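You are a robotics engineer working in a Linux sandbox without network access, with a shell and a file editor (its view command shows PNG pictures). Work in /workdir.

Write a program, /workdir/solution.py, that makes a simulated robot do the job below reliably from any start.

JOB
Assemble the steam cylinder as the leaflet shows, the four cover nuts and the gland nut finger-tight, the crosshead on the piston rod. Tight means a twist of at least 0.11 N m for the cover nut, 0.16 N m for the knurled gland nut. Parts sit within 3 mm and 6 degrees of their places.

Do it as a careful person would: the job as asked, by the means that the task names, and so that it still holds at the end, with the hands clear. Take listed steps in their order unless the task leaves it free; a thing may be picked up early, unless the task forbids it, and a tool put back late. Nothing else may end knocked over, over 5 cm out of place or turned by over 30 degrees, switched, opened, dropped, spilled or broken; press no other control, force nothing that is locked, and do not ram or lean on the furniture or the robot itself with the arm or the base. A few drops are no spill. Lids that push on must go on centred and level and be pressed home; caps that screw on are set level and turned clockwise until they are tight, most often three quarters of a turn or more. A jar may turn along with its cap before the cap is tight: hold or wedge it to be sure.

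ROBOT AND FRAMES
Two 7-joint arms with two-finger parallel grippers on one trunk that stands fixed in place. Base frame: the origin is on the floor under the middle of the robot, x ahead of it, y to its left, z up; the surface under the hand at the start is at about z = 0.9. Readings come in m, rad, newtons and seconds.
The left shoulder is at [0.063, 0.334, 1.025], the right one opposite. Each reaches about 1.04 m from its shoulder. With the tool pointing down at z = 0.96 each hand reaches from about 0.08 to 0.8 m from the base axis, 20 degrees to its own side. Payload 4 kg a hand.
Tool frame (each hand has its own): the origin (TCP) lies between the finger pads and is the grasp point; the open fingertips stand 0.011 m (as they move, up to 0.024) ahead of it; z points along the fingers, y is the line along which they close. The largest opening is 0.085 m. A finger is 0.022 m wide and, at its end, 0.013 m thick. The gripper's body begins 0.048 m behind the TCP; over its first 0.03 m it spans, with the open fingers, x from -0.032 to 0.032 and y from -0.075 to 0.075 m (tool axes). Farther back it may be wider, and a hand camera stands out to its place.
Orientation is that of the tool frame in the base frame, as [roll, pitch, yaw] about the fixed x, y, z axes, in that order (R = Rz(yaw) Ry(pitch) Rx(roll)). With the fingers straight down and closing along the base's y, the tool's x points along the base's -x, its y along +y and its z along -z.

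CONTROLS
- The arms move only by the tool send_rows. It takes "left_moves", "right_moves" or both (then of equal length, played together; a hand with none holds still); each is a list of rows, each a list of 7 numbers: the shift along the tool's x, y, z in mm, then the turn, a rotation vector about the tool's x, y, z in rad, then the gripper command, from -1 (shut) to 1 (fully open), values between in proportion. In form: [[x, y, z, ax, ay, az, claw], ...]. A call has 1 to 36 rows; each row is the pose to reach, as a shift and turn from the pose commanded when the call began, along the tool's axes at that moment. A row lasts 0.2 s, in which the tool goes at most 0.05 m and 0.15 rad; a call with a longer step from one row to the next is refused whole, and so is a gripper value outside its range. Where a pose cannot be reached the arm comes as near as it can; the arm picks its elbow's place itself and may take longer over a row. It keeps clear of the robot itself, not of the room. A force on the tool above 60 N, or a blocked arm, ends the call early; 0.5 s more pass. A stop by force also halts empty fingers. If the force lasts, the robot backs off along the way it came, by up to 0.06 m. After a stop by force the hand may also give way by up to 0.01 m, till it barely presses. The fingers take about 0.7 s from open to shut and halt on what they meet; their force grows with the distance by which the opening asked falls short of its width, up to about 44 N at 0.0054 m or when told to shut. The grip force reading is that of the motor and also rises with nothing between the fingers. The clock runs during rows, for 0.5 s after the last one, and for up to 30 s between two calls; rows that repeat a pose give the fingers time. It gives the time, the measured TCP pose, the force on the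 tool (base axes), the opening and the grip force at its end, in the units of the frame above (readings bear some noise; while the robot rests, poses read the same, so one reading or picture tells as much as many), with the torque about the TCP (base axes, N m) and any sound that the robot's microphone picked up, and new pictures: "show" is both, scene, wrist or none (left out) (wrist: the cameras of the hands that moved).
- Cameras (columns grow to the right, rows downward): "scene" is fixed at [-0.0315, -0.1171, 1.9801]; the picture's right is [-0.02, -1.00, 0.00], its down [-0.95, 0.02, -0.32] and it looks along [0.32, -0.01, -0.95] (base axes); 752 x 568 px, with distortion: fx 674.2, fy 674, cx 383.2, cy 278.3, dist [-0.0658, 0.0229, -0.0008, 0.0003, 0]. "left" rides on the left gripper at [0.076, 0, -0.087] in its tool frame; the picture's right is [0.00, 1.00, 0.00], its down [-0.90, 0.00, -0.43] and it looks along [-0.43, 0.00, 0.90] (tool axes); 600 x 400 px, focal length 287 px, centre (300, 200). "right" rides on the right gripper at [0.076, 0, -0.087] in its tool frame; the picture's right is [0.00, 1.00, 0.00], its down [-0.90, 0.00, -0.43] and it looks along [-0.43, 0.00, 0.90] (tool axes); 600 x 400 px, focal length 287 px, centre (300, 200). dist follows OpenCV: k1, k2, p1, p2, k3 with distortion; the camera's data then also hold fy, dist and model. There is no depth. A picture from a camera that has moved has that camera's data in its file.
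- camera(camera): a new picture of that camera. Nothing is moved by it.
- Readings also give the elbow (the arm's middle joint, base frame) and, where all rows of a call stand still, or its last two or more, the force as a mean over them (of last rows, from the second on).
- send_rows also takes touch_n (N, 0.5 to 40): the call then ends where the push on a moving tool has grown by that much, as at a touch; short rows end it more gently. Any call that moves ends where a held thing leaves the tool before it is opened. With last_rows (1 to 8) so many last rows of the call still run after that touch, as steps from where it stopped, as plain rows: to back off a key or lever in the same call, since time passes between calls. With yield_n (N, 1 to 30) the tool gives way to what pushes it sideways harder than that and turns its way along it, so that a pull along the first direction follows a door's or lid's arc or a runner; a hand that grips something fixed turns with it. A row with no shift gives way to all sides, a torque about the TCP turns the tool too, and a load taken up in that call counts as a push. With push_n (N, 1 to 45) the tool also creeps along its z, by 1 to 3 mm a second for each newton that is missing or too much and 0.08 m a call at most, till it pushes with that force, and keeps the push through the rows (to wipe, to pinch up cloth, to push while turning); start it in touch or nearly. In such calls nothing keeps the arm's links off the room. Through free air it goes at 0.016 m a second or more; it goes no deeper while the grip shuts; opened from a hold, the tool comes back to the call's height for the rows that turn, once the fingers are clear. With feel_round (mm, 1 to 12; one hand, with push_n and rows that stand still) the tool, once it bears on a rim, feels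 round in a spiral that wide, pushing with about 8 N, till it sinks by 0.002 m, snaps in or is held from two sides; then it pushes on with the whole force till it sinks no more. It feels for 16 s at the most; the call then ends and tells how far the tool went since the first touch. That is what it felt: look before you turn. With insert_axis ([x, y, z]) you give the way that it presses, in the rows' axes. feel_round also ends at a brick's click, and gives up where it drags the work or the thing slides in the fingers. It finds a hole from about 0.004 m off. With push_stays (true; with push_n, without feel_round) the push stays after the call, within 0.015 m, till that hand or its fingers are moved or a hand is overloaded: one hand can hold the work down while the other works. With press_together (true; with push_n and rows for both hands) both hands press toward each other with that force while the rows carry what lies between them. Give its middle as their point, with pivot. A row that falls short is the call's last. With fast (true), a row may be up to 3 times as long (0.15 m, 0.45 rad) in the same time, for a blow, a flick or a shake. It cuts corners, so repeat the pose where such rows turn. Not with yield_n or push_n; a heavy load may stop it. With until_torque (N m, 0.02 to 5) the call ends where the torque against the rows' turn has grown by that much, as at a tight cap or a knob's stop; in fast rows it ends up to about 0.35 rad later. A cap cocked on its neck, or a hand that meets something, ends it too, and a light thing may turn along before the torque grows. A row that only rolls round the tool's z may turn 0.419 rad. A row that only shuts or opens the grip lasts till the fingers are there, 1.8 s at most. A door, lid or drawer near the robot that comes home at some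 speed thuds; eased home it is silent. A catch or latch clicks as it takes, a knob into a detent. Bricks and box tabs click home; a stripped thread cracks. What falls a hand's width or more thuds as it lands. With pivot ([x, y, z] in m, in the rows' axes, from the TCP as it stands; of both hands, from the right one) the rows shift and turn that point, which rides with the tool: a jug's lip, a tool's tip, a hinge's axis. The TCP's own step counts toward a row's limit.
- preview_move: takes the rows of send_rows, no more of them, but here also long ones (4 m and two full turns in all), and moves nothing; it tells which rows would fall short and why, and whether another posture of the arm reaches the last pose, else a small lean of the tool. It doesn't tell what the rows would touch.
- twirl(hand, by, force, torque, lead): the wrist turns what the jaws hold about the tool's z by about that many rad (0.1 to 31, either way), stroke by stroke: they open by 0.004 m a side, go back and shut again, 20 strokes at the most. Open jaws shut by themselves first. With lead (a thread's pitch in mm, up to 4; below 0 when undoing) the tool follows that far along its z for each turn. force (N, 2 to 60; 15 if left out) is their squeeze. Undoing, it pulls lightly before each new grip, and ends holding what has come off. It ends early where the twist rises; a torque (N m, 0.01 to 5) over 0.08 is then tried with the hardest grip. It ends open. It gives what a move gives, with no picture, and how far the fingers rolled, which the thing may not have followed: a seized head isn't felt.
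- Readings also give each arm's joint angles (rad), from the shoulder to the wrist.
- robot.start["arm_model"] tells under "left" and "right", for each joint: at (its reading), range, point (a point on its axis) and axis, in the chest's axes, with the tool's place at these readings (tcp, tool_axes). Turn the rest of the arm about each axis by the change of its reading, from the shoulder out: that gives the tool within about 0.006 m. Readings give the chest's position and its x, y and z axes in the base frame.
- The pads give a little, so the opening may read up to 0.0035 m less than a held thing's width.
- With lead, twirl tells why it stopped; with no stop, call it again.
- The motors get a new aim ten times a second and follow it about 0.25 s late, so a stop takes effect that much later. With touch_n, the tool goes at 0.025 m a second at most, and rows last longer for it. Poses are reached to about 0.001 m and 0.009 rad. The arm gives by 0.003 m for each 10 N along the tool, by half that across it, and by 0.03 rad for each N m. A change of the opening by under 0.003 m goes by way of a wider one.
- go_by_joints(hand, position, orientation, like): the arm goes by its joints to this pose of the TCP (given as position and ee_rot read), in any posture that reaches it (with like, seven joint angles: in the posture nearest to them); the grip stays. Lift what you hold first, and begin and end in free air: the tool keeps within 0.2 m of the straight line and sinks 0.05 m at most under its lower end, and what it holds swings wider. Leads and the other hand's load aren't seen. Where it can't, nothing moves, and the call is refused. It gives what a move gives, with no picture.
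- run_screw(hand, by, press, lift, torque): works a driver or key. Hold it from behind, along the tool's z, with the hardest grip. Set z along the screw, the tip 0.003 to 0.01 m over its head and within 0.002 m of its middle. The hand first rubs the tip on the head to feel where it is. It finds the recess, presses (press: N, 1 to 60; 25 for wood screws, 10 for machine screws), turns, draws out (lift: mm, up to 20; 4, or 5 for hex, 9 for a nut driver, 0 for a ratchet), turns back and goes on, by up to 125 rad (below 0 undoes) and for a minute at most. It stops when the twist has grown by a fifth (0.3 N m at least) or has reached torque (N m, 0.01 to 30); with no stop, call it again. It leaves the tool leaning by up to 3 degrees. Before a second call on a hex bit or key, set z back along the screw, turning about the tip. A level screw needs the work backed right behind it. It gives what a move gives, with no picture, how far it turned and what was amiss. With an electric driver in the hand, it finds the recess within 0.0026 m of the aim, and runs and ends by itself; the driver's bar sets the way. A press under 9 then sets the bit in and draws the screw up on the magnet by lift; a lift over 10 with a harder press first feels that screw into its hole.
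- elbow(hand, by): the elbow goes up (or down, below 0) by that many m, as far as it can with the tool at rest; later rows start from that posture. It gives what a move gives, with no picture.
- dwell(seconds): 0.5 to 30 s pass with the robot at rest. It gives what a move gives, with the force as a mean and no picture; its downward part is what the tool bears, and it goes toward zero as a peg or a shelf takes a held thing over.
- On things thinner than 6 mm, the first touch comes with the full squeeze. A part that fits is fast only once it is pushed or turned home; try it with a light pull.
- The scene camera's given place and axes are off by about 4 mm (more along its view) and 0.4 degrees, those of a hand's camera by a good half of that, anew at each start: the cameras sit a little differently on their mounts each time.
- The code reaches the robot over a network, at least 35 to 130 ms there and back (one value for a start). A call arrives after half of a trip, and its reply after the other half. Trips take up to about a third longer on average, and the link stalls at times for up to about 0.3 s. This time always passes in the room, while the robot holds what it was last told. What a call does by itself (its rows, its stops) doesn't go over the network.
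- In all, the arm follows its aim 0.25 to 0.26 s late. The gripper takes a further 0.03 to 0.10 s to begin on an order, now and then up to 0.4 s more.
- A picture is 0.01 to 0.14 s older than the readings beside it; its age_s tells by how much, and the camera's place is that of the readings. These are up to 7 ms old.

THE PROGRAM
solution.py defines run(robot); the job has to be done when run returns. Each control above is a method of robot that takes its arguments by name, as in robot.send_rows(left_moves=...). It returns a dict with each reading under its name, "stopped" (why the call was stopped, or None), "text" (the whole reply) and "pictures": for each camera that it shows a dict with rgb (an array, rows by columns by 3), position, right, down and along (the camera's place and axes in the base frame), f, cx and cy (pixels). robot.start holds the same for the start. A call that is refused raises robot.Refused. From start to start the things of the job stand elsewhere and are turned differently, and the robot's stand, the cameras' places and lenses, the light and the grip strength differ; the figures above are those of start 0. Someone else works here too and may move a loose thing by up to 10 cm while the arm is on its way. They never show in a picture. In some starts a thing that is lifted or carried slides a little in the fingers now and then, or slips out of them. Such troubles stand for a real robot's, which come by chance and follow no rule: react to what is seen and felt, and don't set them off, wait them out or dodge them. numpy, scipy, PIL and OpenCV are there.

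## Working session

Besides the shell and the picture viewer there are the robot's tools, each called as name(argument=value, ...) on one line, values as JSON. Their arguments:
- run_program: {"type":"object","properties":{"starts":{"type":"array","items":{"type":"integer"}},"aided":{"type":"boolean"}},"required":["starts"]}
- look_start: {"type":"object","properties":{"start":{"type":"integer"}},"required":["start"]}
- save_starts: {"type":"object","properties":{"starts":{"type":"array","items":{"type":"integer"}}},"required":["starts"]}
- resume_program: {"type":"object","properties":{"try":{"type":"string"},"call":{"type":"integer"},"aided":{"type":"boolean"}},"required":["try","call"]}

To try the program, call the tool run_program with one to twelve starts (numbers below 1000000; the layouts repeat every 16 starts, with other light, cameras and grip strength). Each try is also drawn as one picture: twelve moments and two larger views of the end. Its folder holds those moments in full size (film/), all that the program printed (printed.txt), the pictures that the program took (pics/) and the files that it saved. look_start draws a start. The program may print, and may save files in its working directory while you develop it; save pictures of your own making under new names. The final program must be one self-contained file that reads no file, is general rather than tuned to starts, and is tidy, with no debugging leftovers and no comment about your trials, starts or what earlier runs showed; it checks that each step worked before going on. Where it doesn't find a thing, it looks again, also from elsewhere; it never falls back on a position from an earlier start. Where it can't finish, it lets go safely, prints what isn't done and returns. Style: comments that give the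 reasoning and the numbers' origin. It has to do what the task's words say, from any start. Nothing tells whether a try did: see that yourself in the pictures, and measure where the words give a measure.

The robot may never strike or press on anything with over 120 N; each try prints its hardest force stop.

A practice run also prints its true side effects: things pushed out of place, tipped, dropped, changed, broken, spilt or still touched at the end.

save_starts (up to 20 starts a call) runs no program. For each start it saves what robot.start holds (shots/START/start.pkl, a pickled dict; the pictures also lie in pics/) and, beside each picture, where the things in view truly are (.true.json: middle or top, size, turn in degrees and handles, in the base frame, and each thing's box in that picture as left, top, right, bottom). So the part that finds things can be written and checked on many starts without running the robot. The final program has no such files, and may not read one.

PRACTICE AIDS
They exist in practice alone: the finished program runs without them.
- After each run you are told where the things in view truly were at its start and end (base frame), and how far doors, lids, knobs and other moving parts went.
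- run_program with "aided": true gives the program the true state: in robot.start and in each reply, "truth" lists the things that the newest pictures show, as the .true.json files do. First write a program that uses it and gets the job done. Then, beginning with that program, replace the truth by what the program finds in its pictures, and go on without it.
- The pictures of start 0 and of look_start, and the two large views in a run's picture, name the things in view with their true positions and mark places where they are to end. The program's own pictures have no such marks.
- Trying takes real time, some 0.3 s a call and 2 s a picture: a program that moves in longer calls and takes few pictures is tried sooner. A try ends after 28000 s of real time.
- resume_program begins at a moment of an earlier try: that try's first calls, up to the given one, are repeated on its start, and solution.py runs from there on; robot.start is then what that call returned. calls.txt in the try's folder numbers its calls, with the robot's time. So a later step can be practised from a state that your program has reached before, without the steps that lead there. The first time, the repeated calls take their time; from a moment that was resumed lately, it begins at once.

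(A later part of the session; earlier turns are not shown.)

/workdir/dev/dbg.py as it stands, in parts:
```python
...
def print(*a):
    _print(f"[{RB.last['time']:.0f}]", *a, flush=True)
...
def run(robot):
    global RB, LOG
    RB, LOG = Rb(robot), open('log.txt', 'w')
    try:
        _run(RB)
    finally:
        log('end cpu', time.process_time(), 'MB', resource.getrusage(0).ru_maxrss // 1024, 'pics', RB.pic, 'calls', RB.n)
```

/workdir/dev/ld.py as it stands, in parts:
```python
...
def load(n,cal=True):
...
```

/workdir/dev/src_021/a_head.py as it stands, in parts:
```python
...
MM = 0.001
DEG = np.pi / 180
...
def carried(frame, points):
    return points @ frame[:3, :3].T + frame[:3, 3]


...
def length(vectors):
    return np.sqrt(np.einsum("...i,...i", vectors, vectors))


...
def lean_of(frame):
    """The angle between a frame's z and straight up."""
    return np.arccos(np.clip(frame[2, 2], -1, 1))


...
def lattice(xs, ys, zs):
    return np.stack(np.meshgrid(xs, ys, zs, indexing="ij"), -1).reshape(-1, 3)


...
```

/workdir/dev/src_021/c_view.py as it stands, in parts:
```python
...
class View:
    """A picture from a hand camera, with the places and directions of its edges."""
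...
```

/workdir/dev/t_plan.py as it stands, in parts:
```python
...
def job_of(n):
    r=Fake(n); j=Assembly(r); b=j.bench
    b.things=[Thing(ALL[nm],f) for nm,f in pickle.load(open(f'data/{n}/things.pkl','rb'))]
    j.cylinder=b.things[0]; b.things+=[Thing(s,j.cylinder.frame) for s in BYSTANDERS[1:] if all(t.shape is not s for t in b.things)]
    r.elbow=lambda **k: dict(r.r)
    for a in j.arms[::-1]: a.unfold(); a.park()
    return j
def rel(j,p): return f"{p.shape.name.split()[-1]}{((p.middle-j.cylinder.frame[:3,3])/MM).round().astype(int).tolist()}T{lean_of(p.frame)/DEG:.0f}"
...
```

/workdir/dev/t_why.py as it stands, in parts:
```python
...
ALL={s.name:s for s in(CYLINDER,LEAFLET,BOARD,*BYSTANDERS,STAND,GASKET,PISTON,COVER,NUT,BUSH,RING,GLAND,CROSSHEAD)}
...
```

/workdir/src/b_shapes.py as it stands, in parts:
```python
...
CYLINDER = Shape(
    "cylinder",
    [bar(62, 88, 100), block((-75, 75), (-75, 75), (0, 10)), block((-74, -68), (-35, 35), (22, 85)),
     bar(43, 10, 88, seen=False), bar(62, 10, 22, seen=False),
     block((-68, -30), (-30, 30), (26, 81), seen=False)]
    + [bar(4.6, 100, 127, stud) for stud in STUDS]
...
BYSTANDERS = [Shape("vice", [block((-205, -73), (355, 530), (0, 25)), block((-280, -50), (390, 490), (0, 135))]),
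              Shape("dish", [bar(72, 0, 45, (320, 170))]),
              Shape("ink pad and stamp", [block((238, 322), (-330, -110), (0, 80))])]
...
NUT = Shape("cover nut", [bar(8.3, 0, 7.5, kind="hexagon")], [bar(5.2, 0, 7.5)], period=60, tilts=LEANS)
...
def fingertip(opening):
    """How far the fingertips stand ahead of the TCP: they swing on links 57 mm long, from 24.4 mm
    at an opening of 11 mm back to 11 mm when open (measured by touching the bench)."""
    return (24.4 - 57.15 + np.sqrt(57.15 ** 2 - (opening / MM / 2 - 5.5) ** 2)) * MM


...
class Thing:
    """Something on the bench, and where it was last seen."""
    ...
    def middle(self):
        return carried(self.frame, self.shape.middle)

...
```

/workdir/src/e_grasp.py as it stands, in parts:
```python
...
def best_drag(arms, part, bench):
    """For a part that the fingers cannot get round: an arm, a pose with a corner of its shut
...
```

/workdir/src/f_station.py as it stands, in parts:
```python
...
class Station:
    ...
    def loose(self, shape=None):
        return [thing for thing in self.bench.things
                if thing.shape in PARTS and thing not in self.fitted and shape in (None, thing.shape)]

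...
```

```bash
cd /workdir; for n in 2 13; do echo "=== $n"; cut -c1-260 runs/023_start$n/log.txt | grep -v '^\[[0-9]*\] \(slide\|measure\)' ; ls runs/023_start$n runs/023_start$n/pics | tr '\n' ' ' | cut -c1-600; done
```

```text
=== 2
[19] fixtures 0.56 0.54 pics 2
[28]    call 13 go_by_joints right {}  F [0.2 0.3 0.7] at [ 210.1 -549.6 1219.8]
[70]    call 38 go_by_joints left {}  F [0.6 0.4 0.2] at [ 210.2  549.6 1219.5]
[96] stock gasket[-95, 180, 15] 0.81 cover[116, 364, 22] 0.65 piston[133, 109, 73] 0.67 nut[-105, -411, 7] 0.75 crosshead[-18, -182, 24]T57 0.61 ring[-35, -382, 4] 0.80 bush[-52, -437, 4] 0.76 ring[-146, -12, 4] 0.73 nut[-152, -504, 4] 0.69 nut[-149, -92, 4] 0
[96] survey [355.3 230.3 900. ] 0.00 leaflet[101, -362, 132] 0.54 ['board[-100, -241, 6] 0.40'] cpu 32.68 MB 274
[96] take crosshead[-18, -182, 24]T57 0.61 right cost 12.10 lean 12.40 cpu 32.91
[132] sight crosshead[-18, -183, 24]T57 0.67 pic 16 moved 0.94 true-est [0.5 0.5 1.7] tilt 57 dyaw 1 z 0.892
[135] sight crosshead[-18, -182, 24]T56 0.62 pic 17 moved 2.72 true-est [ 0.3 -0.4  1.6] tilt 57 dyaw -4 z 0.892
[141] took True 25.70
[151]    call 65 send_rows right {'touch_n': np.float64(5.208556315786401)} row 16 (right hand): TOUCH F [-0.6  0.  -2.6] at [ 287.  -311.   941.2]
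[151]    put [([0.283, -0.305, 0.926], 57, [0.892, 0.959])] w 25.70 F [-0.6  0.  -2.6] lean 11.58 pic 18
[152]    put [([0.292, -0.321, 0.922], 90, [0.9, 0.944])] w 33.60 F [-0.1 -0.3  0.6] lean 11.46 pic 19
[154]    put [([0.292, -0.321, 0.922], 90, [0.9, 0.944])] w 34.20 F [-0.5  0.3  0. ] lean 11.47 pic 20
[154] set down crosshead[-73, -535, 25]T56 1.00
[154] take crosshead[-73, -535, 25]T56 1.00 right cost 10.20 lean 48.85 cpu 35.21
[157] TROUBLE the crosshead is not where it was pic 21 call 72
[178] stock gasket[-95, 180, 15] 0.81 cover[116, 364, 22] 0.65 piston[133, 109, 73] 0.67 ring[-35, -382, 4] 0.80 ring[-146, -12, 4] 0.73 nut[-149, -92, 4] 0.68 nut[-92, -314, 11] 0.64 nut[13, -81, 9]T58 0.58 nut[-105, -411, 7] 0.74 crosshead[-65, -552, 22]T89 
[178] take crosshead[-65, -552, 22]T89 0.56 right cost 14.13 lean 29.17 cpu 40.16
[186] sight crosshead[-63, -552, 22]T86 0.68 pic 26 moved 4.76 true-est [0.  0.6 0.3] tilt 90 dyaw -25 z 0.9
[186] took False 33.60
[186] take crosshead[-63, -552, 22]T86 0.68 right cost 12.90 lean 26.37 cpu 40.56
[188] sight crosshead[-63, -552, 22]T86 0.62 pic 27 moved 2.89 true-est [-0.8  0.4  0.2] tilt 90 dyaw -52 z 0.9
[191] sight crosshead[-63, -552, 22]T88 0.76 pic 28 moved 2.88 true-est [-0.   0.3  0.3] tilt 90 dyaw -41 z 0.9
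[197] took True 25.80
[206]    call 95 send_rows right {'touch_n': np.float64(5.208556315786401)} row 16 (right hand): TOUCH F [ 0.4  0.8 -2.9] at [ 289.7 -313.2  932.3]
[206]    put [([0.283, -0.302, 0.922], 90, [0.9, 0.944])] w 25.80 F [ 0.4  0.8 -2.9] lean 27.67 pic 29
[207]    put [([0.283, -0.302, 0.922], 90, [0.9, 0.944])] w 33.90 F [ 0.2 -0.4  0.9] lean 27.67 pic 30
[208]    put [([0.283, -0.302, 0.922], 90, [0.9, 0.944])] w 33.90 F [ 0.1 -0.4  0.8] lean 27.62 pic 31
[208] set down crosshead[-73, -535, 23]T88 1.00
[208] take crosshead[-73, -535, 23]T88 1.00 right cost 12.45 lean 42.65 cpu 43.89
[211] sight crosshead[-73, -533, 23]T89 0.67 pic 32 moved 2.63 true-est [ 0.5  0.8 -0.6] tilt 90 dyaw -69 z 0.9
[214] sight crosshead[-73, -533, 22]T89 0.65 pic 33 moved 1.01 true-est [ 1.   0.7 -0.3] tilt 90 dyaw -38 z 0.9
[220] took True 25.40
[230]    call 112 send_rows right {'touch_n': np.float64(5.208556315786401)} row 16 (right hand): TOUCH F [ 0.5  0.7 -3.4] at [ 287.8 -317.2  931.9]
[230]    put [([0.284, -0.303, 0.922], 90, [0.9, 0.944])] w 25.40 F [ 0.5  0.7 -3.4] lean 44.41 pic 34
[231]    put [([0.284, -0.303, 0.922], 90, [0.9, 0.944])] w 33.80 F [ 0.  -0.8  0.6] lean 44.41 pic 35
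[233]    put [([0.284, -0.303, 0.922], 90, [0.9, 0.944])] w 33.80 F [-0.1  0.8  0.6] lean 44.30 pic 36
[233] set down crosshead[-73, -535, 22]T89 1.00
[233] take crosshead[-73, -535, 22]T89 1.00 right cost 12.24 lean 51.72 cpu 48.09
[235] sight crosshead[-72, -534, 22]T90 0.61 pic 37 moved 2.09 true-est [ 0.6  0.6 -0. ] tilt 90 dyaw -47 z 0.9
[238] sight crosshead[-72, -534, 22]T90 0.59 pic 38 moved 0.74 true-est [0.3 0.2 0.2] tilt 90 dyaw -69 z 0.9
[244] took True 25.80
[244] end cpu 56.00 MB 274 pics 38 calls 126
runs/023_start2: calls.txt film film.png log.txt pics printed.txt solution.py stock25.pkl  runs/023_start2/pics: 000_left.json 000_left.png 000_right.json 000_right.png 000_scene.json 000_scene.png 011_left.json 011_left.png 013_right.json 013_right.png 020_left.json 020_left.png 024_left.json 024_left.png 029_left.json 029_left.png 033_left.json 033_left.png 035_left.json 035_left.png 038_left.json 038_left.png 040_left.json 040_left.png 044_left.json 044_left.png 052_right.json 052_right.png 056_right.json 056_right.png 058_right.json 058_right.png 063_right.json 063_right.png 066_right.json
=== 13
[6]    call 3 go_by_joints right {}  F [0. 0. 0.] at [ 269.8 -250.1 1220.4]
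[12] fixtures 0.58 0.51 pics 2
[20]    call 11 go_by_joints right {}  F [1.  0.8 0.1] at [ 209.8 -549.6 1220.2]
[60]    call 34 go_by_joints left {}  F [-0.2  0.3 -0.6] at [ 210.   549.5 1219.7]
[78] stock gasket[-95, 180, 15] 0.84 cover[114, 310, 22] 0.76 piston[138, -23, 73] 0.77 nut[-88, -407, 7] 0.79 crosshead[-95, -477, 27] 0.73 ring[-112, 49, 4] 0.85 ring[-139, -62, 4] 0.84 bush[119, 73, 4] 0.82 nut[35, 67, 14] 0.78 nut[-94, -352, 12] 0.74 nut[6
[78] survey [406.5  30.8 899.9] -0.06 leaflet[96, -360, 132] 0.51 ['board[-101, -240, 6] 0.47'] cpu 28.30 MB 278
[78] take gasket[-95, 180, 15] 0.84 left cost 0.02 lean 0.04 cpu 28.34
[105] sight gasket[-95, 180, 15] 0.81 pic 16 moved 0.62 true-est [-0.4 -0.4  0.2] tilt 0 dyaw -0 z 0.914
[108] sight gasket[-95, 180, 15] 0.79 pic 17 moved 0.15 true-est [-0.4 -0.5  0.3] tilt 0 dyaw 0 z 0.914
[113] grip gasket 0.75 pic 18 d [-0.9  0.8 -0.3] turn [ 0.2  0.4 -0.4] true-est [-0.5 -0.4  0.5] tilt 0 dyaw -0 z 0.914 w 32.10
[115] TROUBLE the gasket has slipped out of the fingers pic 18 call 56
[138] stock cover[114, 310, 22] 0.76 piston[138, -23, 73] 0.77 nut[-88, -407, 7] 0.79 crosshead[-95, -477, 27] 0.73 ring[-139, -62, 4] 0.84 bush[119, 73, 4] 0.82 nut[35, 67, 14] 0.78 nut[-94, -352, 12] 0.74 nut[62, -81, 9]T44 0.73 nut[-98, -265, 12] 0.72 gaske
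[138] take gasket[-113, 182, 18] 0.78 left cost 0.00 lean 0.00 cpu 31.04
[142] sight gasket[-113, 183, 18] 0.69 pic 23 moved 1.56 true-est [-0.6 -1.9 -3. ] tilt 0 dyaw -0 z 0.914
[145] sight gasket[-113, 183, 18] 0.52 pic 24 moved 0.67 true-est [-0.6 -1.5 -2.8] tilt 0 dyaw -0 z 0.914
[150] grip gasket 0.68 pic 25 d [-0.5  0.8  1.6] turn [-1.   0.5  0.7] true-est [-0.1 -0.8 -1. ] tilt 0 dyaw 1 z 0.914 w 32.50
[152] took True 32.50
[156] grip gasket 0.74 pic 26 d [-0.4 -0.4  1.3] turn [-0.3  0.6  0. ] true-est [-0.7 -0.6  0.4] tilt 0 dyaw 0 z 1.042 w 32.10
[181] seated gasket 0.79 [-0.7  0.7  0.5] 0.67 true-est [-1.4  0.2  0.1] tilt 0 dyaw 0 z 1.0
[181] take piston[138, -23, 73] 0.77 left cost 0.00 lean 0.06 cpu 32.60
[183] sight piston[138, -23, 73] 0.75 pic 29 moved 0.22 true-est [-0.1 -0.9 -0.6] tilt 0 dyaw 0 z 0.9
[186] sight piston[138, -23, 73] 0.78 pic 30 moved 0.15 true-est [ 0.  -0.8 -0.6] tilt 0 dyaw 0 z 0.9
[190] grip piston 0.78 pic 31 d [0.2 1.1 0.1] turn [-0.2 -0.6 -0.1] true-est [-0.4 -0.2 -0.2] tilt 0 dyaw 0 z 0.9 w 14.10
[192] took True 14.10
[195] grip piston 0.82 pic 32 d [ 0.5 -0.2 -0.2] turn [-0.1  0.5 -0.1] true-est [-0.6 -1.1  0.1] tilt 0 dyaw 0 z 1.042 w 14.10
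[219] seated piston 0.70 [ 0.5 -0.   1.3] 0.06 true-est [-0.4 -0.8  0.6] tilt 0 dyaw 0 z 0.922
[219] drag nut[62, -81, 9]T44 0.73
[240]    call 117 send_rows left {'touch_n': 3} row 10 TOUCH F [-0.7  0.6  1.4] at [469.5 -61.1 935.2]
[268] stock cover[114, 310, 22] 0.76 nut[-88, -407, 7] 0.79 crosshead[-95, -477, 27] 0.73 ring[-139, -62, 4] 0.84 bush[119, 73, 4] 0.82 nut[35, 67, 14] 0.78 nut[-94, -352, 12] 0.74 nut[-98, -265, 12] 0.72 ring[-112, 49, 4] 0.88 nut[64, -89, 7]T89 0.66 missing 
[268] drag nut[64, -89, 7]T89 0.66
[286]    call 133 send_rows left {'touch_n': 3} row 9 TOUCH F [-0.1  0.   1.2] at [480.7 -59.9 940.9]
[311] stock cover[114, 310, 22] 0.76 nut[-88, -407, 7] 0.79 crosshead[-95, -477, 27] 0.73 ring[-139, -62, 4] 0.84 bush[119, 73, 4] 0.82 nut[35, 67, 14] 0.78 nut[-94, -352, 12] 0.74 nut[-98, -265, 12] 0.72 ring[-112, 49, 4] 0.88 nut[66, -89, 4] 0.78 missing []
[311] take nut[66, -89, 4] 0.78 left cost 11.00 lean 0.00 cpu 52.57
[321] sight nut[66, -89, 4] 0.81 pic 43 moved 0.30 true-est [-0.3 -0.6  0.3] tilt 180 dyaw 0 z 0.9
[324] sight nut[66, -89, 4] 0.83 pic 44 moved 0.43 true-est [-0.1 -0.4  0.3] tilt 180 dyaw 1 z 0.9
[330] took True 19.60
[338]    call 155 send_rows left {'touch_n': np.float64(3.7393463329184775)} row 15 TOUCH F [-0.4  0.3  1.1] at [474.7 156.9 924.2]
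[341] set down nut[67, 130, 4] 1.00
[341] drag nut[35, 67, 14] 0.78
[368]    call 162 send_rows left {'touch_n': 3} row 7 TOUCH F [-0.2 -0.8  0.8] at [442.  112.7 942.9]
[387] stock cover[114, 310, 22] 0.76 nut[-88, -407, 7] 0.79 crosshead[-95, -477, 27] 0.73 ring[-139, -62, 4] 0.84 nut[-94, -352, 12] 0.74 nut[-98, -265, 12] 0.72 ring[-112, 49, 4] 0.88 bush[119, 73, 4] 0.83 nut[68, 129, 4] 0.77 nut[34, 64, 14] 0.75 missing []
[387] drag nut[34, 64, 14] 0.75
[415]    call 177 send_rows left {'touch_n': 3} row 6 TOUCH F [-0.6  0.6  0.8] at [441.2 110.2 942.7]
[434] stock cover[114, 310, 22] 0.76 nut[-88, -407, 7] 0.79 crosshead[-95, -477, 27] 0.73 ring[-139, -62, 4] 0.84 nut[-94, -352, 12] 0.74 nut[-98, -265, 12] 0.72 ring[-112, 49, 4] 0.88 bush[119, 72, 4] 0.82 nut[68, 129, 4] 0.76 nut[36, 64, 14] 0.75 missing []
[434] drag nut[36, 64, 14] 0.75
[460]    call 192 send_rows left {'touch_n': 3} row 6 TOUCH F [-0.6  0.4  1.3] at [443.5 110.8 942.5]
[480] stock cover[114, 310, 22] 0.76 nut[-88, -407, 7] 0.79 crosshead[-95, -477, 27] 0.73 ring[-139, -62, 4] 0.84 nut[-94, -352, 12] 0.74 nut[-98, -265, 12] 0.72 ring[-112, 49, 4] 0.88 bush[119, 73, 4] 0.82 nut[68, 129, 4] 0.77 nut[37, 63, 14] 0.76 missing []
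[480] drag nut[37, 63, 14] 0.76
[505]    call 207 send_rows left {'touch_n': 3} row 5 TOUCH F [0.4 0.7 1.4] at [445.2 109.6 942.8]
[525] stock cover[114, 310, 22] 0.76 nut[-88, -407, 7] 0.79 crosshead[-95, -477, 27] 0.73 ring[-139, -62, 4] 0.84 nut[-94, -352, 12] 0.74 nut[-98, -265, 12] 0.72 ring[-112, 49, 4] 0.88 bush[119, 73, 4] 0.83 nut[68, 129, 4] 0.77 nut[70, -2, 7]T83 0.58 missing [
[525] drag nut[70, -2, 7]T83 0.58
[525] TROUBLE the cover nut lies where the fingers cannot get at it pic 60 call 217
[555] stock cover[114, 310, 22] 0.76 nut[-88, -407, 7] 0.79 crosshead[-95, -477, 27] 0.73 ring[-139, -62, 4] 0.84 nut[-94, -352, 12] 0.74 nut[-98, -265, 12] 0.72 ring[-112, 49, 4] 0.88 bush[119, 73, 4] 0.81 nut[68, 130, 4] 0.77 nut[36, 63, 11]T53 0.59 missing 
[555] drag nut[36, 63, 11]T53 0.59
[555] TROUBLE the cover nut lies where the fingers cannot get at it pic 64 call 226
[583] stock cover[114, 310, 22] 0.76 nut[-88, -407, 7] 0.79 crosshead[-95, -477, 27] 0.73 ring[-139, -62, 4] 0.84 nut[-94, -352, 12] 0.74 nut[-98, -265, 12] 0.72 ring[-112, 49, 4] 0.88 bush[119, 73, 4] 0.81 nut[68, 129, 4] 0.78 nut[70, -4, 9]T84 0.59 missing [
[583] drag nut[70, -4, 9]T84 0.59
[583] TROUBLE the cover nut lies where the fingers cannot get at it pic 68 call 235
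[614] stock cover[114, 310, 22] 0.76 nut[-88, -407, 7] 0.79 crosshead[-95, -477, 27] 0.73 ring[-139, -62, 4] 0.84 nut[-94, -352, 12] 0.74 nut[-98, -265, 12] 0.72 ring[-112, 49, 4] 0.88 bush[119, 73, 4] 0.80 nut[68, 129, 4] 0.76 nut[36, 63, 12]T54 0.64 missing 
[614] drag nut[36, 63, 12]T54 0.64
[614] TROUBLE the cover nut lies where the fingers cannot get at it pic 72 call 246
[642] stock cover[114, 310, 22] 0.76 nut[-88, -407, 7] 0.79 crosshead[-95, -477, 27] 0.73 ring[-139, -62, 4] 0.84 nut[-94, -352, 12] 0.74 nut[-98, -265, 12] 0.72 ring[-112, 49, 4] 0.88 bush[119, 73, 4] 0.83 nut[68, 129, 4] 0.77 nut[70, -4, 8]T83 0.60 missing [
[642] drag nut[70, -4, 8]T83 0.60
[642] TROUBLE the cover nut lies where the fingers cannot get at it pic 76 call 255
[671] stock cover[114, 310, 22] 0.76 nut[-88, -407, 7] 0.79 crosshead[-95, -477, 27] 0.73 ring[-139, -62, 4] 0.84 nut[-94, -352, 12] 0.74 nut[-98, -265, 12] 0.72 ring[-112, 49, 4] 0.88 bush[119, 73, 4] 0.82 nut[68, 129, 4] 0.76 nut[37, 64, 12]T53 0.61 missing 
[671] drag nut[37, 64, 12]T53 0.61
[671] TROUBLE the cover nut lies where the fingers cannot get at it pic 80 call 265
[698] stock cover[114, 310, 22] 0.76 nut[-88, -407, 7] 0.79 crosshead[-95, -477, 27] 0.73 ring[-139, -62, 4] 0.84 nut[-94, -352, 12] 0.74 nut[-98, -265, 12] 0.72 ring[-112, 49, 4] 0.88 bush[119, 73, 4] 0.82 nut[68, 129, 4] 0.78 nut[70, -3, 8]T97 0.58 missing [
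[698] drag nut[70, -3, 8]T97 0.58
[698] TROUBLE the cover nut lies where the fingers cannot get at it pic 84 call 274
[726] stock cover[114, 310, 22] 0.76 nut[-88, -407, 7] 0.79 crosshead[-95, -477, 27] 0.73 ring[-139, -62, 4] 0.84 nut[-94, -352, 12] 0.74 nut[-98, -265, 12] 0.72 ring[-112, 49, 4] 0.88 bush[119, 73, 4] 0.81 nut[68, 130, 4] 0.76 nut[71, 9, 5]T91 0.59 missing []
[726] drag nut[71, 9, 5]T91 0.59
[726] TROUBLE the cover nut lies where the fingers cannot get at it pic 88 call 284
[742]    call 288 go_by_joints left {}  F [ 0.9 -0.4  1. ] at [ 209.7  549.7 1219.7]
[742] end cpu 157.31 MB 278 pics 88 calls 288
runs/023_start13: calls.txt film film.png log.txt pics printed.txt solution.py stock22.pkl stock38.pkl stock42.pkl stock48.pkl stock52.pkl stock56.pkl stock60.pkl stock64.pkl stock68.pkl stock72.pkl stock76.pkl stock80.pkl stock84.pkl stock88.pkl  runs/023_start13/pics: 000_left.json 000_left.png 000_right.json 000_right.png 000_scene.json 000_scene.png 008_left.json 008_left.png 011_right.json 011_right.png 017_left.json 017_left.png 021_left.json 021_left.png 023_left.json 023_left.png 026_left.json 026_left.png 028_left.json 028_left.png 031_left.json 031_left.png 033_left.json 033_left.png
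```

```bash
cd /workdir; cat dev/t_pics.py dev/ld.py dev/t_plan.py dev/t_rand.py dev/fake.py; python3 dev/t_pics.py 023_start13 45,46,47,48,61,62,63,64 150 60 450 280 2 4
```

```text
import sys,os,cv2,numpy as np
# usage: t_pics.py run pic1,pic2,.. [x0 y0 x1 y1 scale cols]
run=sys.argv[1]; L=sorted([f for f in os.listdir(f'runs/{run}/pics') if f.endswith('.png') and not f.startswith('000')],key=lambda f:int(f.split('_')[0]))
a=[float(x) for x in sys.argv[3:]] or [0,0,600,400,1,2]
x0,y0,x1,y1=map(int,a[:4]); sc=a[4]; cols=int(a[5])
ims=[]
for k in sys.argv[2].split(','):
    f=L[int(k)-1]; im=cv2.imread(f'runs/{run}/pics/{f}')[y0:y1,x0:x1]; im=cv2.resize(im,None,fx=sc,fy=sc,interpolation=cv2.INTER_CUBIC if sc>1 else cv2.INTER_AREA)
    cv2.putText(im,f'{k} {f}',(2,14),0,0.5,(0,0,255),1); ims.append(im)
while len(ims)%cols: ims.append(ims[0]*0)
cv2.imwrite('v/m.png',np.vstack([np.hstack(ims[i:i+cols]) for i in range(0,len(ims),cols)])); print(len(L))
import pickle,time,sys,os
os.environ.setdefault('OMP_NUM_THREADS','1'); os.environ.setdefault('OPENBLAS_NUM_THREADS','1')
for f in sorted(os.listdir('/workdir/src')):
    if f.endswith('.py'): exec(compile(open('/workdir/src/'+f).read(),f,'exec'))
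cv2.setNumThreads(1)
np.set_printoptions(precision=4,suppress=True,linewidth=200)
def load(n,cal=True):
    S=pickle.load(open(f'/workdir/data/{n}/shots.pkl','rb')); C,T=pickle.load(open(f'/workdir/data/{n}/truth.pkl','rb'))
    lens={p['side']:Lens(p,p['tool']) for p in S[:2]}
    if cal:
        for s,e in pickle.load(open(f'/workdir/data/{n}/cal.pkl','rb')).items(): lens[s].error=e
    V=[]
    for p in S:
        v=View(p,lens[p['side']],p['w']); v.side,v.tag,v.rgb=p['side'],p['tag'],p['rgb']; V.append(v)
    return V,C,T,lens
def tour(V,side=None): return [v for v in V if not v.tag.startswith('close') and side in(None,v.side)]
SH={'piston with rod':PISTON,'copper gasket':GASKET,'back cover':COVER,'neck bush':BUSH,'packing ring':RING,'crosshead':CROSSHEAD,'cover nut':NUT,'knurled gland nut':GLAND}
def draw(view,things,bench,centre=None,half=40,sc=4):
    im=view.rgb[:,:,::-1].copy()
    if centre is not None:
        c=view.project(centre).round(); im=cv2.getRectSubPix(im,(2*half+1,2*half+1),tuple(map(float,c))); o=c-half
    else: o=np.zeros(2)
    im=cv2.resize(im,None,fx=sc,fy=sc,interpolation=cv2.INTER_CUBIC)
    for t in things:
        pts=t.shape.outline(within(t.frame,view.eye))[0]; pts=carried(t.frame,pts); pts=pts[view.shows(pts)]
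        for u in (view.project(pts)-o+0.5)*sc-0.5: cv2.circle(im,tuple((u*16).astype(int)),14,(0,255,0),-1,cv2.LINE_AA,4)
    return im
def sheet(ims,cols,out='v/m.png'):
    ims=list(ims)
    while len(ims)%cols: ims.append(ims[0]*0)
    cv2.imwrite(out,np.vstack([np.hstack(ims[i:i+cols]) for i in range(0,len(ims),cols)]))
def label(im,t): cv2.putText(im,t,(2,12),0,0.45,(0,0,255),1); return im
def station(n,C,big=True):
    b=Bench(); F=pickle.load(open(f'/workdir/data/{n}/big.pkl','rb')); del F[3]
    b.things=[Thing(s,f) for s,f in zip((CYLINDER,LEAFLET,BOARD,COVER,GASKET,PISTON),F)][:6 if big else 3]+[Thing(s,F[0]) for s in BYSTANDERS]
    return b
# plan coverage: each part of each layout, grasp + route from park, + set-down plan
exec(open('/workdir/dev/t_why.py').read().split("if __name__")[0])
def job_of(n):
    r=Fake(n); j=Assembly(r); b=j.bench
    b.things=[Thing(ALL[nm],f) for nm,f in pickle.load(open(f'data/{n}/things.pkl','rb'))]
    j.cylinder=b.things[0]; b.things+=[Thing(s,j.cylinder.frame) for s in BYSTANDERS[1:] if all(t.shape is not s for t in b.things)]
    r.elbow=lambda **k: dict(r.r)
    for a in j.arms[::-1]: a.unfold(); a.park()
    return j
def rel(j,p): return f"{p.shape.name.split()[-1]}{((p.middle-j.cylinder.frame[:3,3])/MM).round().astype(int).tolist()}T{lean_of(p.frame)/DEG:.0f}"
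def fake_take(j,part,g):
    arm=j.use(g.arm); arm.opening=g.pinch.opening
    if not arm.travel(backed(g.tool,HOVER)): return False
    arm.opening=g.pinch.width; arm.grip(g.pinch.width)
    arm.held=Thing(part.shape,np.linalg.inv(g.tool)@part.frame); arm.pinch,arm.held_width,arm.source=g.pinch,arm.width,part; j.bench.things.remove(part); return True
def move(j,part,out,force=False):
    for k in range(4):
        g=best_grasp([j.left],part,j.bench,only_square=True)
        if g and g.cost<=7.5 and not force: return part,g
        force=False
        g=best_grasp(j.arms,part,j.bench)
        if g is None or (g.cost>16 and part.shape.reach<.02):
            pl=best_drag(j.arms,part,j.bench)
            out.append(f'{rel(j,part)} DRAG {g and round(g.cost)} '+('NOPLAN' if not pl else f'{pl[0].side} '+('' if j.use(pl[0]).route(backed(pl[1],HOVER)) else 'NOROUTE'))); return None,None
        s=f'{rel(j,part)} {g.arm.side[0]}{g.cost:.0f}'
        if not fake_take(j,part,g): out.append(s+' NOROUTE'); return None,None
        try: part=j.set_down(g.arm)
        except Hopeless: out.append(s+' NOSPOT'); g.arm.held=None; return None,None
        out.append(s+'>'+rel(j,part))
    out.append('LOOP'); return None,None
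if __name__=='__main__':
  for n in map(int,sys.argv[1:]):
    t=time.time(); j=job_of(n); out=[]
    for sh in (GASKET,PISTON,None,COVER,NUT,NUT,NUT,NUT,BUSH,RING,RING,GLAND,CROSSHEAD):
        if sh is None:
            j.bench.headroom=.9+CROSSHEAD.height+.015
            cov=Bench()
            for p in sorted(j.loose(),key=lambda p:-length(p.middle-j.cylinder.middle)):
                cov.things=j.bench.things+[Thing(COVER,j.seat(COVER_SEAT))]
                if p.shape is not COVER and length((p.middle-j.cylinder.middle)[:2])<.16:
                    g=best_grasp([j.left],p,cov,only_square=True)
                    if g is None or g.cost>5:
                        if move(j,p,out,True)[0] is None and p in j.bench.things: j.bench.things.remove(p)
            continue
        if not j.loose(sh): continue
        part,g=move(j,j.locate(sh),out)
        if part is None:
            continue
        if not fake_take(j,part,g): out.append(rel(j,part)+' NOROUTE'); j.bench.things.remove(part); continue
        h={GASKET:FLANGE,PISTON:BORE_BOTTOM,COVER:COVER_SEAT}.get(sh,.14); gate=STUD_TOP if sh in(GASKET,PISTON) else ROD_TOP
        j.sight_held=lambda *a:True
        try: seat=j.bring([j.seat(h,yaw=y*np.pi/2) for y in range(4)],gate)
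        except Trouble as e: out.append(str(e))
        j.left.held=None; j.left.withdraw(.03)
        if sh in(GASKET,PISTON,COVER): p=Thing(sh,seat); j.bench.things.append(p); j.fitted.append(p)
    print(n,round(time.time()-t),'s',round(j.left.robot.r['time']),' | '.join(out),flush=True)
# random drop positions: is there a plan?
exec(open('/workdir/dev/t_plan.py').read().split("\nif __name__")[0])
def scatter(j,sh,tilt,rng):
    C=j.cylinder.frame[:3,3]
    while True:
        xy=C+[rng.uniform(-.16,.2),rng.uniform(-.45,.3) if sh.reach<.05 else rng.uniform(-.2,.35),0]
        if sh.reach<.05 and rng.random()<.4: xy=C+heading(rng.uniform(0,7))*rng.uniform(.07,.14)
        R=turn(rng.uniform(0,7)*Z)@turn(tilt*DEG*Y)@turn((rng.uniform(0,7) if not sh.period else 0)*Z)
        g=j.bench.ground(xy[None])[0]
        p=Thing(sh,pose(g+sh.depth(R)*Z-R@sh.middle,R))
        pts=carried(p.frame,sh.skin)
        if j.bench.distance(pts+1*MM*Z).min()>0.5*MM and (g[2]<.901 or (j.bench.ground(pts)[:,2]>g[2]-MM).mean()>.8): return p
if __name__=='__main__':
  for n in map(int,sys.argv[1:]):
    rng=np.random.default_rng(n+int(os.environ.get('SEED',0)))
    for sh,tilt in ((PISTON,101.6),(PISTON,101.6),(CROSSHEAD,90),(CROSSHEAD,58),(NUT,0),(NUT,0),(RING,0),(GLAND,0),(GLAND,180),(GASKET,0),(COVER,0)):
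        if os.environ.get('ONLY') and os.environ['ONLY'] not in sh.name: continue
        t=time.time(); j=job_of(n); b=j.bench; out=[]
        order=[GASKET,PISTON,COVER,NUT,BUSH,RING,GLAND,CROSSHEAD]; k=order.index(sh)
        b.things=[t for t in b.things if t.shape not in order[:k+1]]
        for s,h in((GASKET,FLANGE),(PISTON,BORE_BOTTOM),(COVER,COVER_SEAT))[:k]: b.things.append(Thing(s,j.seat(h))); j.fitted.append(b.things[-1])
        if k>1: b.headroom=.969
        p=scatter(j,sh,tilt,rng); b.things.append(p); s0=rel(j,p)
        try:
            part,g=move(j,p,out)
            if part and not fake_take(j,part,g): out.append('NOROUTE')
        except Trouble as e: out.append('TROUBLE '+str(e))
        s=' | '.join(out)
        if any(w in s for w in('NO','DRAG','LOOP','TROUBLE')) or len(out)>1 or time.time()-t>30: print(n,round(time.time()-t),'s',s0,':',s,flush=True)
# kinematic stand-in for quick checks of the planning code
import pickle,json,numpy as np,sys,time
from scipy.spatial.transform import Rotation as Rot
class Fake:
    class Refused(Exception): pass
    def __init__(s,n):
        s.start=pickle.load(open(f'/workdir/shots/{n}/start.pkl','rb')); s.r=dict(s.start)
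        s.start['truth']=[t for c in ('scene','left','right') for t in json.load(open(f'/workdir/shots/{n}/pics/000_{c}.true.json'))['things']]
    def send_rows(s,**k):
        for h in ('left','right'):
            if h+'_moves' in k:
                rows=np.array(k[h+'_moves']); R=Rot.from_euler('xyz',s.r[h+'_ee_rot']); prev=np.zeros(7); assert len(rows)<=36
                for row in rows:
                    a=(Rot.from_rotvec(prev[3:6]).inv()*Rot.from_rotvec(row[3:6])).as_rotvec()
                    assert np.linalg.norm(row[:3]-prev[:3])<=50.01 and (np.linalg.norm(a)<=0.15 or (abs(a[:2]).max()<1e-9 and abs(a[2])<0.419)),(row,prev); prev=row
                s.r[h+'_position']=s.r[h+'_position']+R.apply(row[:3]/1000); s.r[h+'_ee_rot']=(R*Rot.from_rotvec(row[3:6])).as_euler('xyz'); s.r[h+'_gripper_width']=(row[6]+1)*0.0425
                s.r['time']+=0.2*len(rows)+0.5
        return dict(s.r)
    def go_by_joints(s,**k): return dict(s.r)
    def camera(s,camera): return dict(s.r)
if __name__=='__main__':
    import os; os.chdir('/tmp'); g={}; exec(open('/workdir/solution.py').read(),g)
    for n in map(int,sys.argv[1:]): print('--',n); g['run'](Fake(n))
88
```

View /workdir/v/m.png

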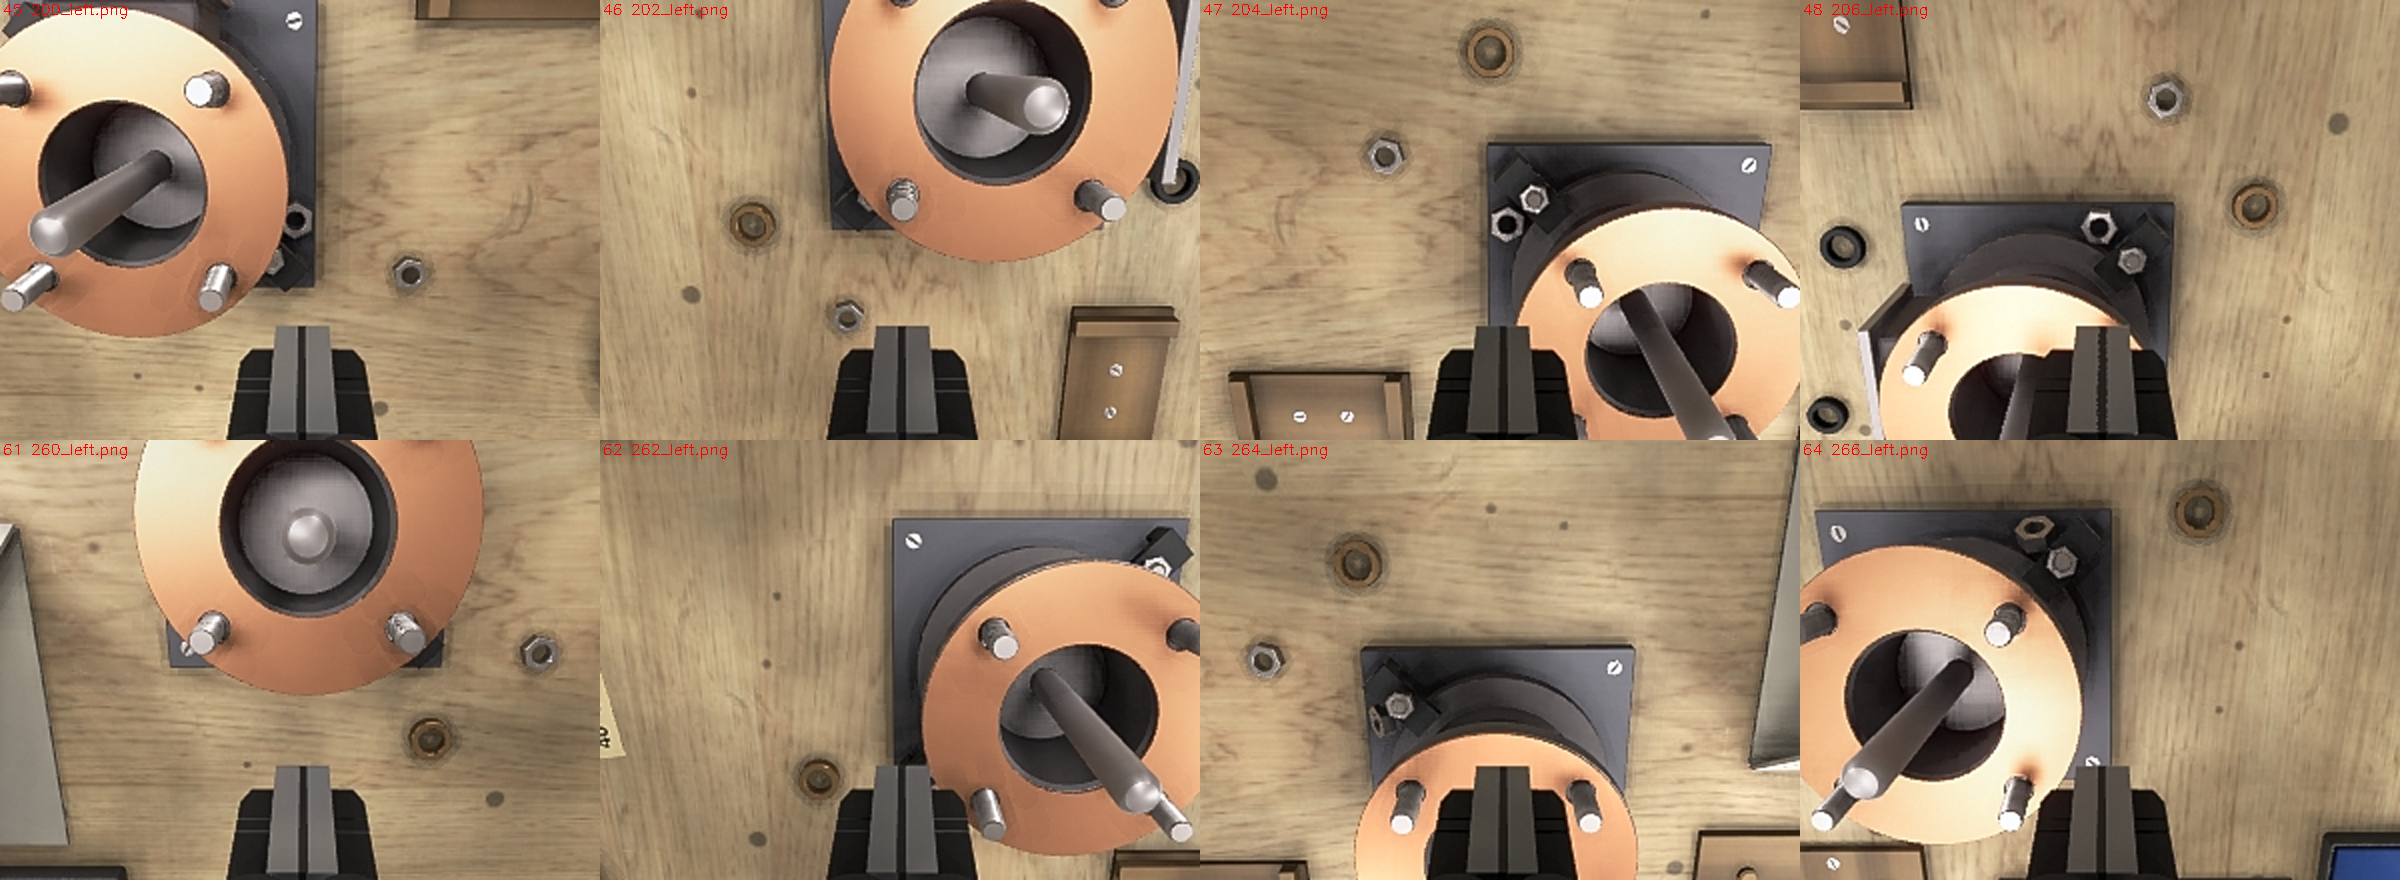

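```bash
cd /workdir; sed -n 158,168p runs/023_start13/calls.txt | cut -c1-400; cat dev/t_why.py; cat > dev/stock.py <<'E'
exec(open('/workdir/dev/t_plan.py').read().split("\nif __name__")[0])
def stock(run,k,n=None):
    d=pickle.load(open(f'/workdir/runs/{run}/stock{k}.pkl','rb'))
    n=int(run.split('start')[1])%16
    j=job_of(n); names=dict(ALL); names.update({s.name:s for s in BYSTANDERS})
    j.bench.things[:]=[Thing(names[nm],f) for nm,f,_ in d['things']]; j.fitted=[t for t,x in zip(j.bench.things,d['things']) if x[2]]
    j.cylinder=j.bench.things[0] if j.bench.things[0].shape is CYLINDER else [t for t in j.bench.things if t.shape is CYLINDER][0]
    for a in j.arms: a.lens.mount,a.lens.error=d['lens'][a.side]
    V=[]
    for raw,side,op,pic,truth in d['views']:
        raw=dict(raw,rgb=cv2.imdecode(raw['rgb'],1)); v=View(raw,(j.left if side=='left' else j.right).lens,op); v.rgb,v.truth,v.n=raw['rgb'],truth,pic; V.append(v)
    return j,V,d['args']
E
cat > /tmp/a.py <<'E'
exec(open('/workdir/dev/stock.py').read())
j,V,args=stock('023_start13',48)
print([rel(j,p) for p in j.loose()])
p=[p for p in j.loose(NUT) if p.middle[2]>.912 and length((p.middle-j.cylinder.middle)[:2])<.1][0]
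arm,tool,way=best_drag(j.arms,p,j.bench)
print(tool,way,180-lean_of(tool)/DEG,(tool[:3,3]-j.cylinder.frame[:3,3])/MM)
print([t for t in V[3].truth if t['name']=='cover nut'])
E
python3 /tmp/a.py
```

```text
158 356.4 s send_rows
159 360.8 s send_rows
160 362.4 s elbow
161 365.6 s send_rows
162 367.5 s send_rows
163 371.2 s send_rows
164 373.0 s send_rows
165 375.2 s send_rows
166 375.4 s camera
167 378.9 s send_rows
168 379.0 s camera
exec(open('/workdir/dev/ld.py').read())
sys.path.insert(0,'dev'); from fake import Fake
ALL={s.name:s for s in(CYLINDER,LEAFLET,BOARD,*BYSTANDERS,STAND,GASKET,PISTON,COVER,NUT,BUSH,RING,GLAND,CROSSHEAD)}
np.set_printoptions(precision=0,suppress=True)
def setup(n):
    r=Fake(n); b=Bench(); L,R=Arm(r,'left',b),Arm(r,'right',b)
    b.things=[Thing(ALL[nm],f) for nm,f in pickle.load(open(f'data/{n}/things.pkl','rb'))]
    return b,L,R,b.things[0].frame
if __name__=='__main__':
  for n,at in ((11,(32,-71)),(13,(63,-81)),(13,(35,67))):
    b,L,R,C=setup(n); p=min(b.things[5:],key=lambda p:length((p.middle-C[:3,3])[:2]/MM-at))
    b.things=b.things[:5]+[p]; print('==',n,at,p.shape.name,[t.shape.name for t in b.things[:5]],L.limits)
    res=[]
    for arm in (L,R):
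        for g in attitudes(arm,p):
            cloud=hand_points(g.pinch.opening,g.pinch.width)
            best=None
            for v in variants(g):
                pts=carried(v.tool,cloud[:,:3]); d=b.distance(pts,[p])-cloud[:,3]; k=d.argmin()
                if best is None or d[k]>best[0]: best=(d[k],arm.side,round(180-lean_of(g.tool)/DEG),(g.tool[:3,2]*100),(g.tool[:3,0]*100),cloud[k,:3]/MM,(pts[k]-C[:3,3])/MM,round(v.cost))
            res.append(best)
    res.sort(key=lambda r:-r[0]); print(len(res),sum(r[1]=='right' for r in res))
    for side in('left','right'):
        for r in [r for r in res if r[1]==side][:4]: print('%.1f'%(r[0]/MM),*r[1:])
['cover[114, 310, 22]T0', 'nut[-88, -407, 7]T0', 'crosshead[-95, -477, 27]T0', 'ring[-139, -62, 4]T0', 'bush[119, 73, 4]T0', 'nut[35, 67, 14]T0', 'nut[-94, -352, 12]T0', 'nut[-98, -265, 12]T0', 'ring[-112, 49, 4]T0', 'nut[67, 130, 4]T0']
[[-1. -0. -1.  0.]
 [-0.  1. -0.  0.]
 [ 1.  0. -1.  1.]
 [ 0.  0.  0.  1.]] [0. 0. 0.] 44.0 [36. 83. 42.]
[{'name': 'cover nut', 'centre': [0.474, 0.159, 0.904], 'size': [0.017, 0.02, 0.008], 'yaw': 106.0, 'tilt': 180, 'foot_top_z': [0.9, 0.908]}, {'name': 'cover nut', 'centre': [0.44, 0.094, 0.914], 'size': [0.017, 0.02, 0.008], 'yaw': -92.0, 'tilt': 0, 'foot_top_z': [0.91, 0.918]}, {'name': 'cover nut', 'centre': [0.309, -0.236, 0.912], 'size': [0.017, 0.02, 0.008], 'yaw': 14.0, 'tilt': 0, 'foot_top_z': [0.908, 0.916]}, {'name': 'cover nut', 'centre': [0.313, -0.323, 0.912], 'size': [0.017, 0.02, 0.008], 'yaw': 91.0, 'tilt': 0, 'foot_top_z': [0.908, 0.916]}]
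```

```bash
cd /workdir; cat >> /tmp/a.py <<'E'
np.set_printoptions(precision=2,suppress=True)
print(tool[:3,:3],way/MM)
corners=lattice((-11 * MM, 11 * MM), (-13 * MM, 13 * MM), fingertip(0.0))
print((carried(tool,corners)-j.cylinder.frame[:3,3])/MM)
E
python3 /tmp/a.py | tail -9; python3 - <<'E'
import cv2,os,numpy as np
print(os.listdir('/workdir/runs/023_start13/film'))
E
python3 dev/t_pics.py 023_start13 47,48,63,64 250 130 450 250 4 2
```

```text
 [ 0.  0.  0.  1.]] [0. 0. 0.] 44.0 [36. 83. 42.]
[{'name': 'cover nut', 'centre': [0.474, 0.159, 0.904], 'size': [0.017, 0.02, 0.008], 'yaw': 106.0, 'tilt': 180, 'foot_top_z': [0.9, 0.908]}, {'name': 'cover nut', 'centre': [0.44, 0.094, 0.914], 'size': [0.017, 0.02, 0.008], 'yaw': -92.0, 'tilt': 0, 'foot_top_z': [0.91, 0.918]}, {'name': 'cover nut', 'centre': [0.309, -0.236, 0.912], 'size': [0.017, 0.02, 0.008], 'yaw': 14.0, 'tilt': 0, 'foot_top_z': [0.908, 0.916]}, {'name': 'cover nut', 'centre': [0.313, -0.323, 0.912], 'size': [0.017, 0.02, 0.008], 'yaw': 91.0, 'tilt': 0, 'foot_top_z': [0.908, 0.916]}]
[[-0.62 -0.5  -0.6 ]
 [-0.36  0.87 -0.35]
 [ 0.69  0.   -0.72]] [ 5.21 29.54  0.  ]
[[35.05 66.95 17.31]
 [22.05 89.47 17.31]
 [21.34 59.04 32.6 ]
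 [ 8.34 81.56 32.6 ]]
['04_139s.png', '07_279s.png', '10_600s.png', '00_0s.png', '09_476s.png', '11_742s.png', '03_108s.png', '05_175s.png', '08_356s.png', '06_219s.png', '02_60s.png', '01_26s.png']
88
```

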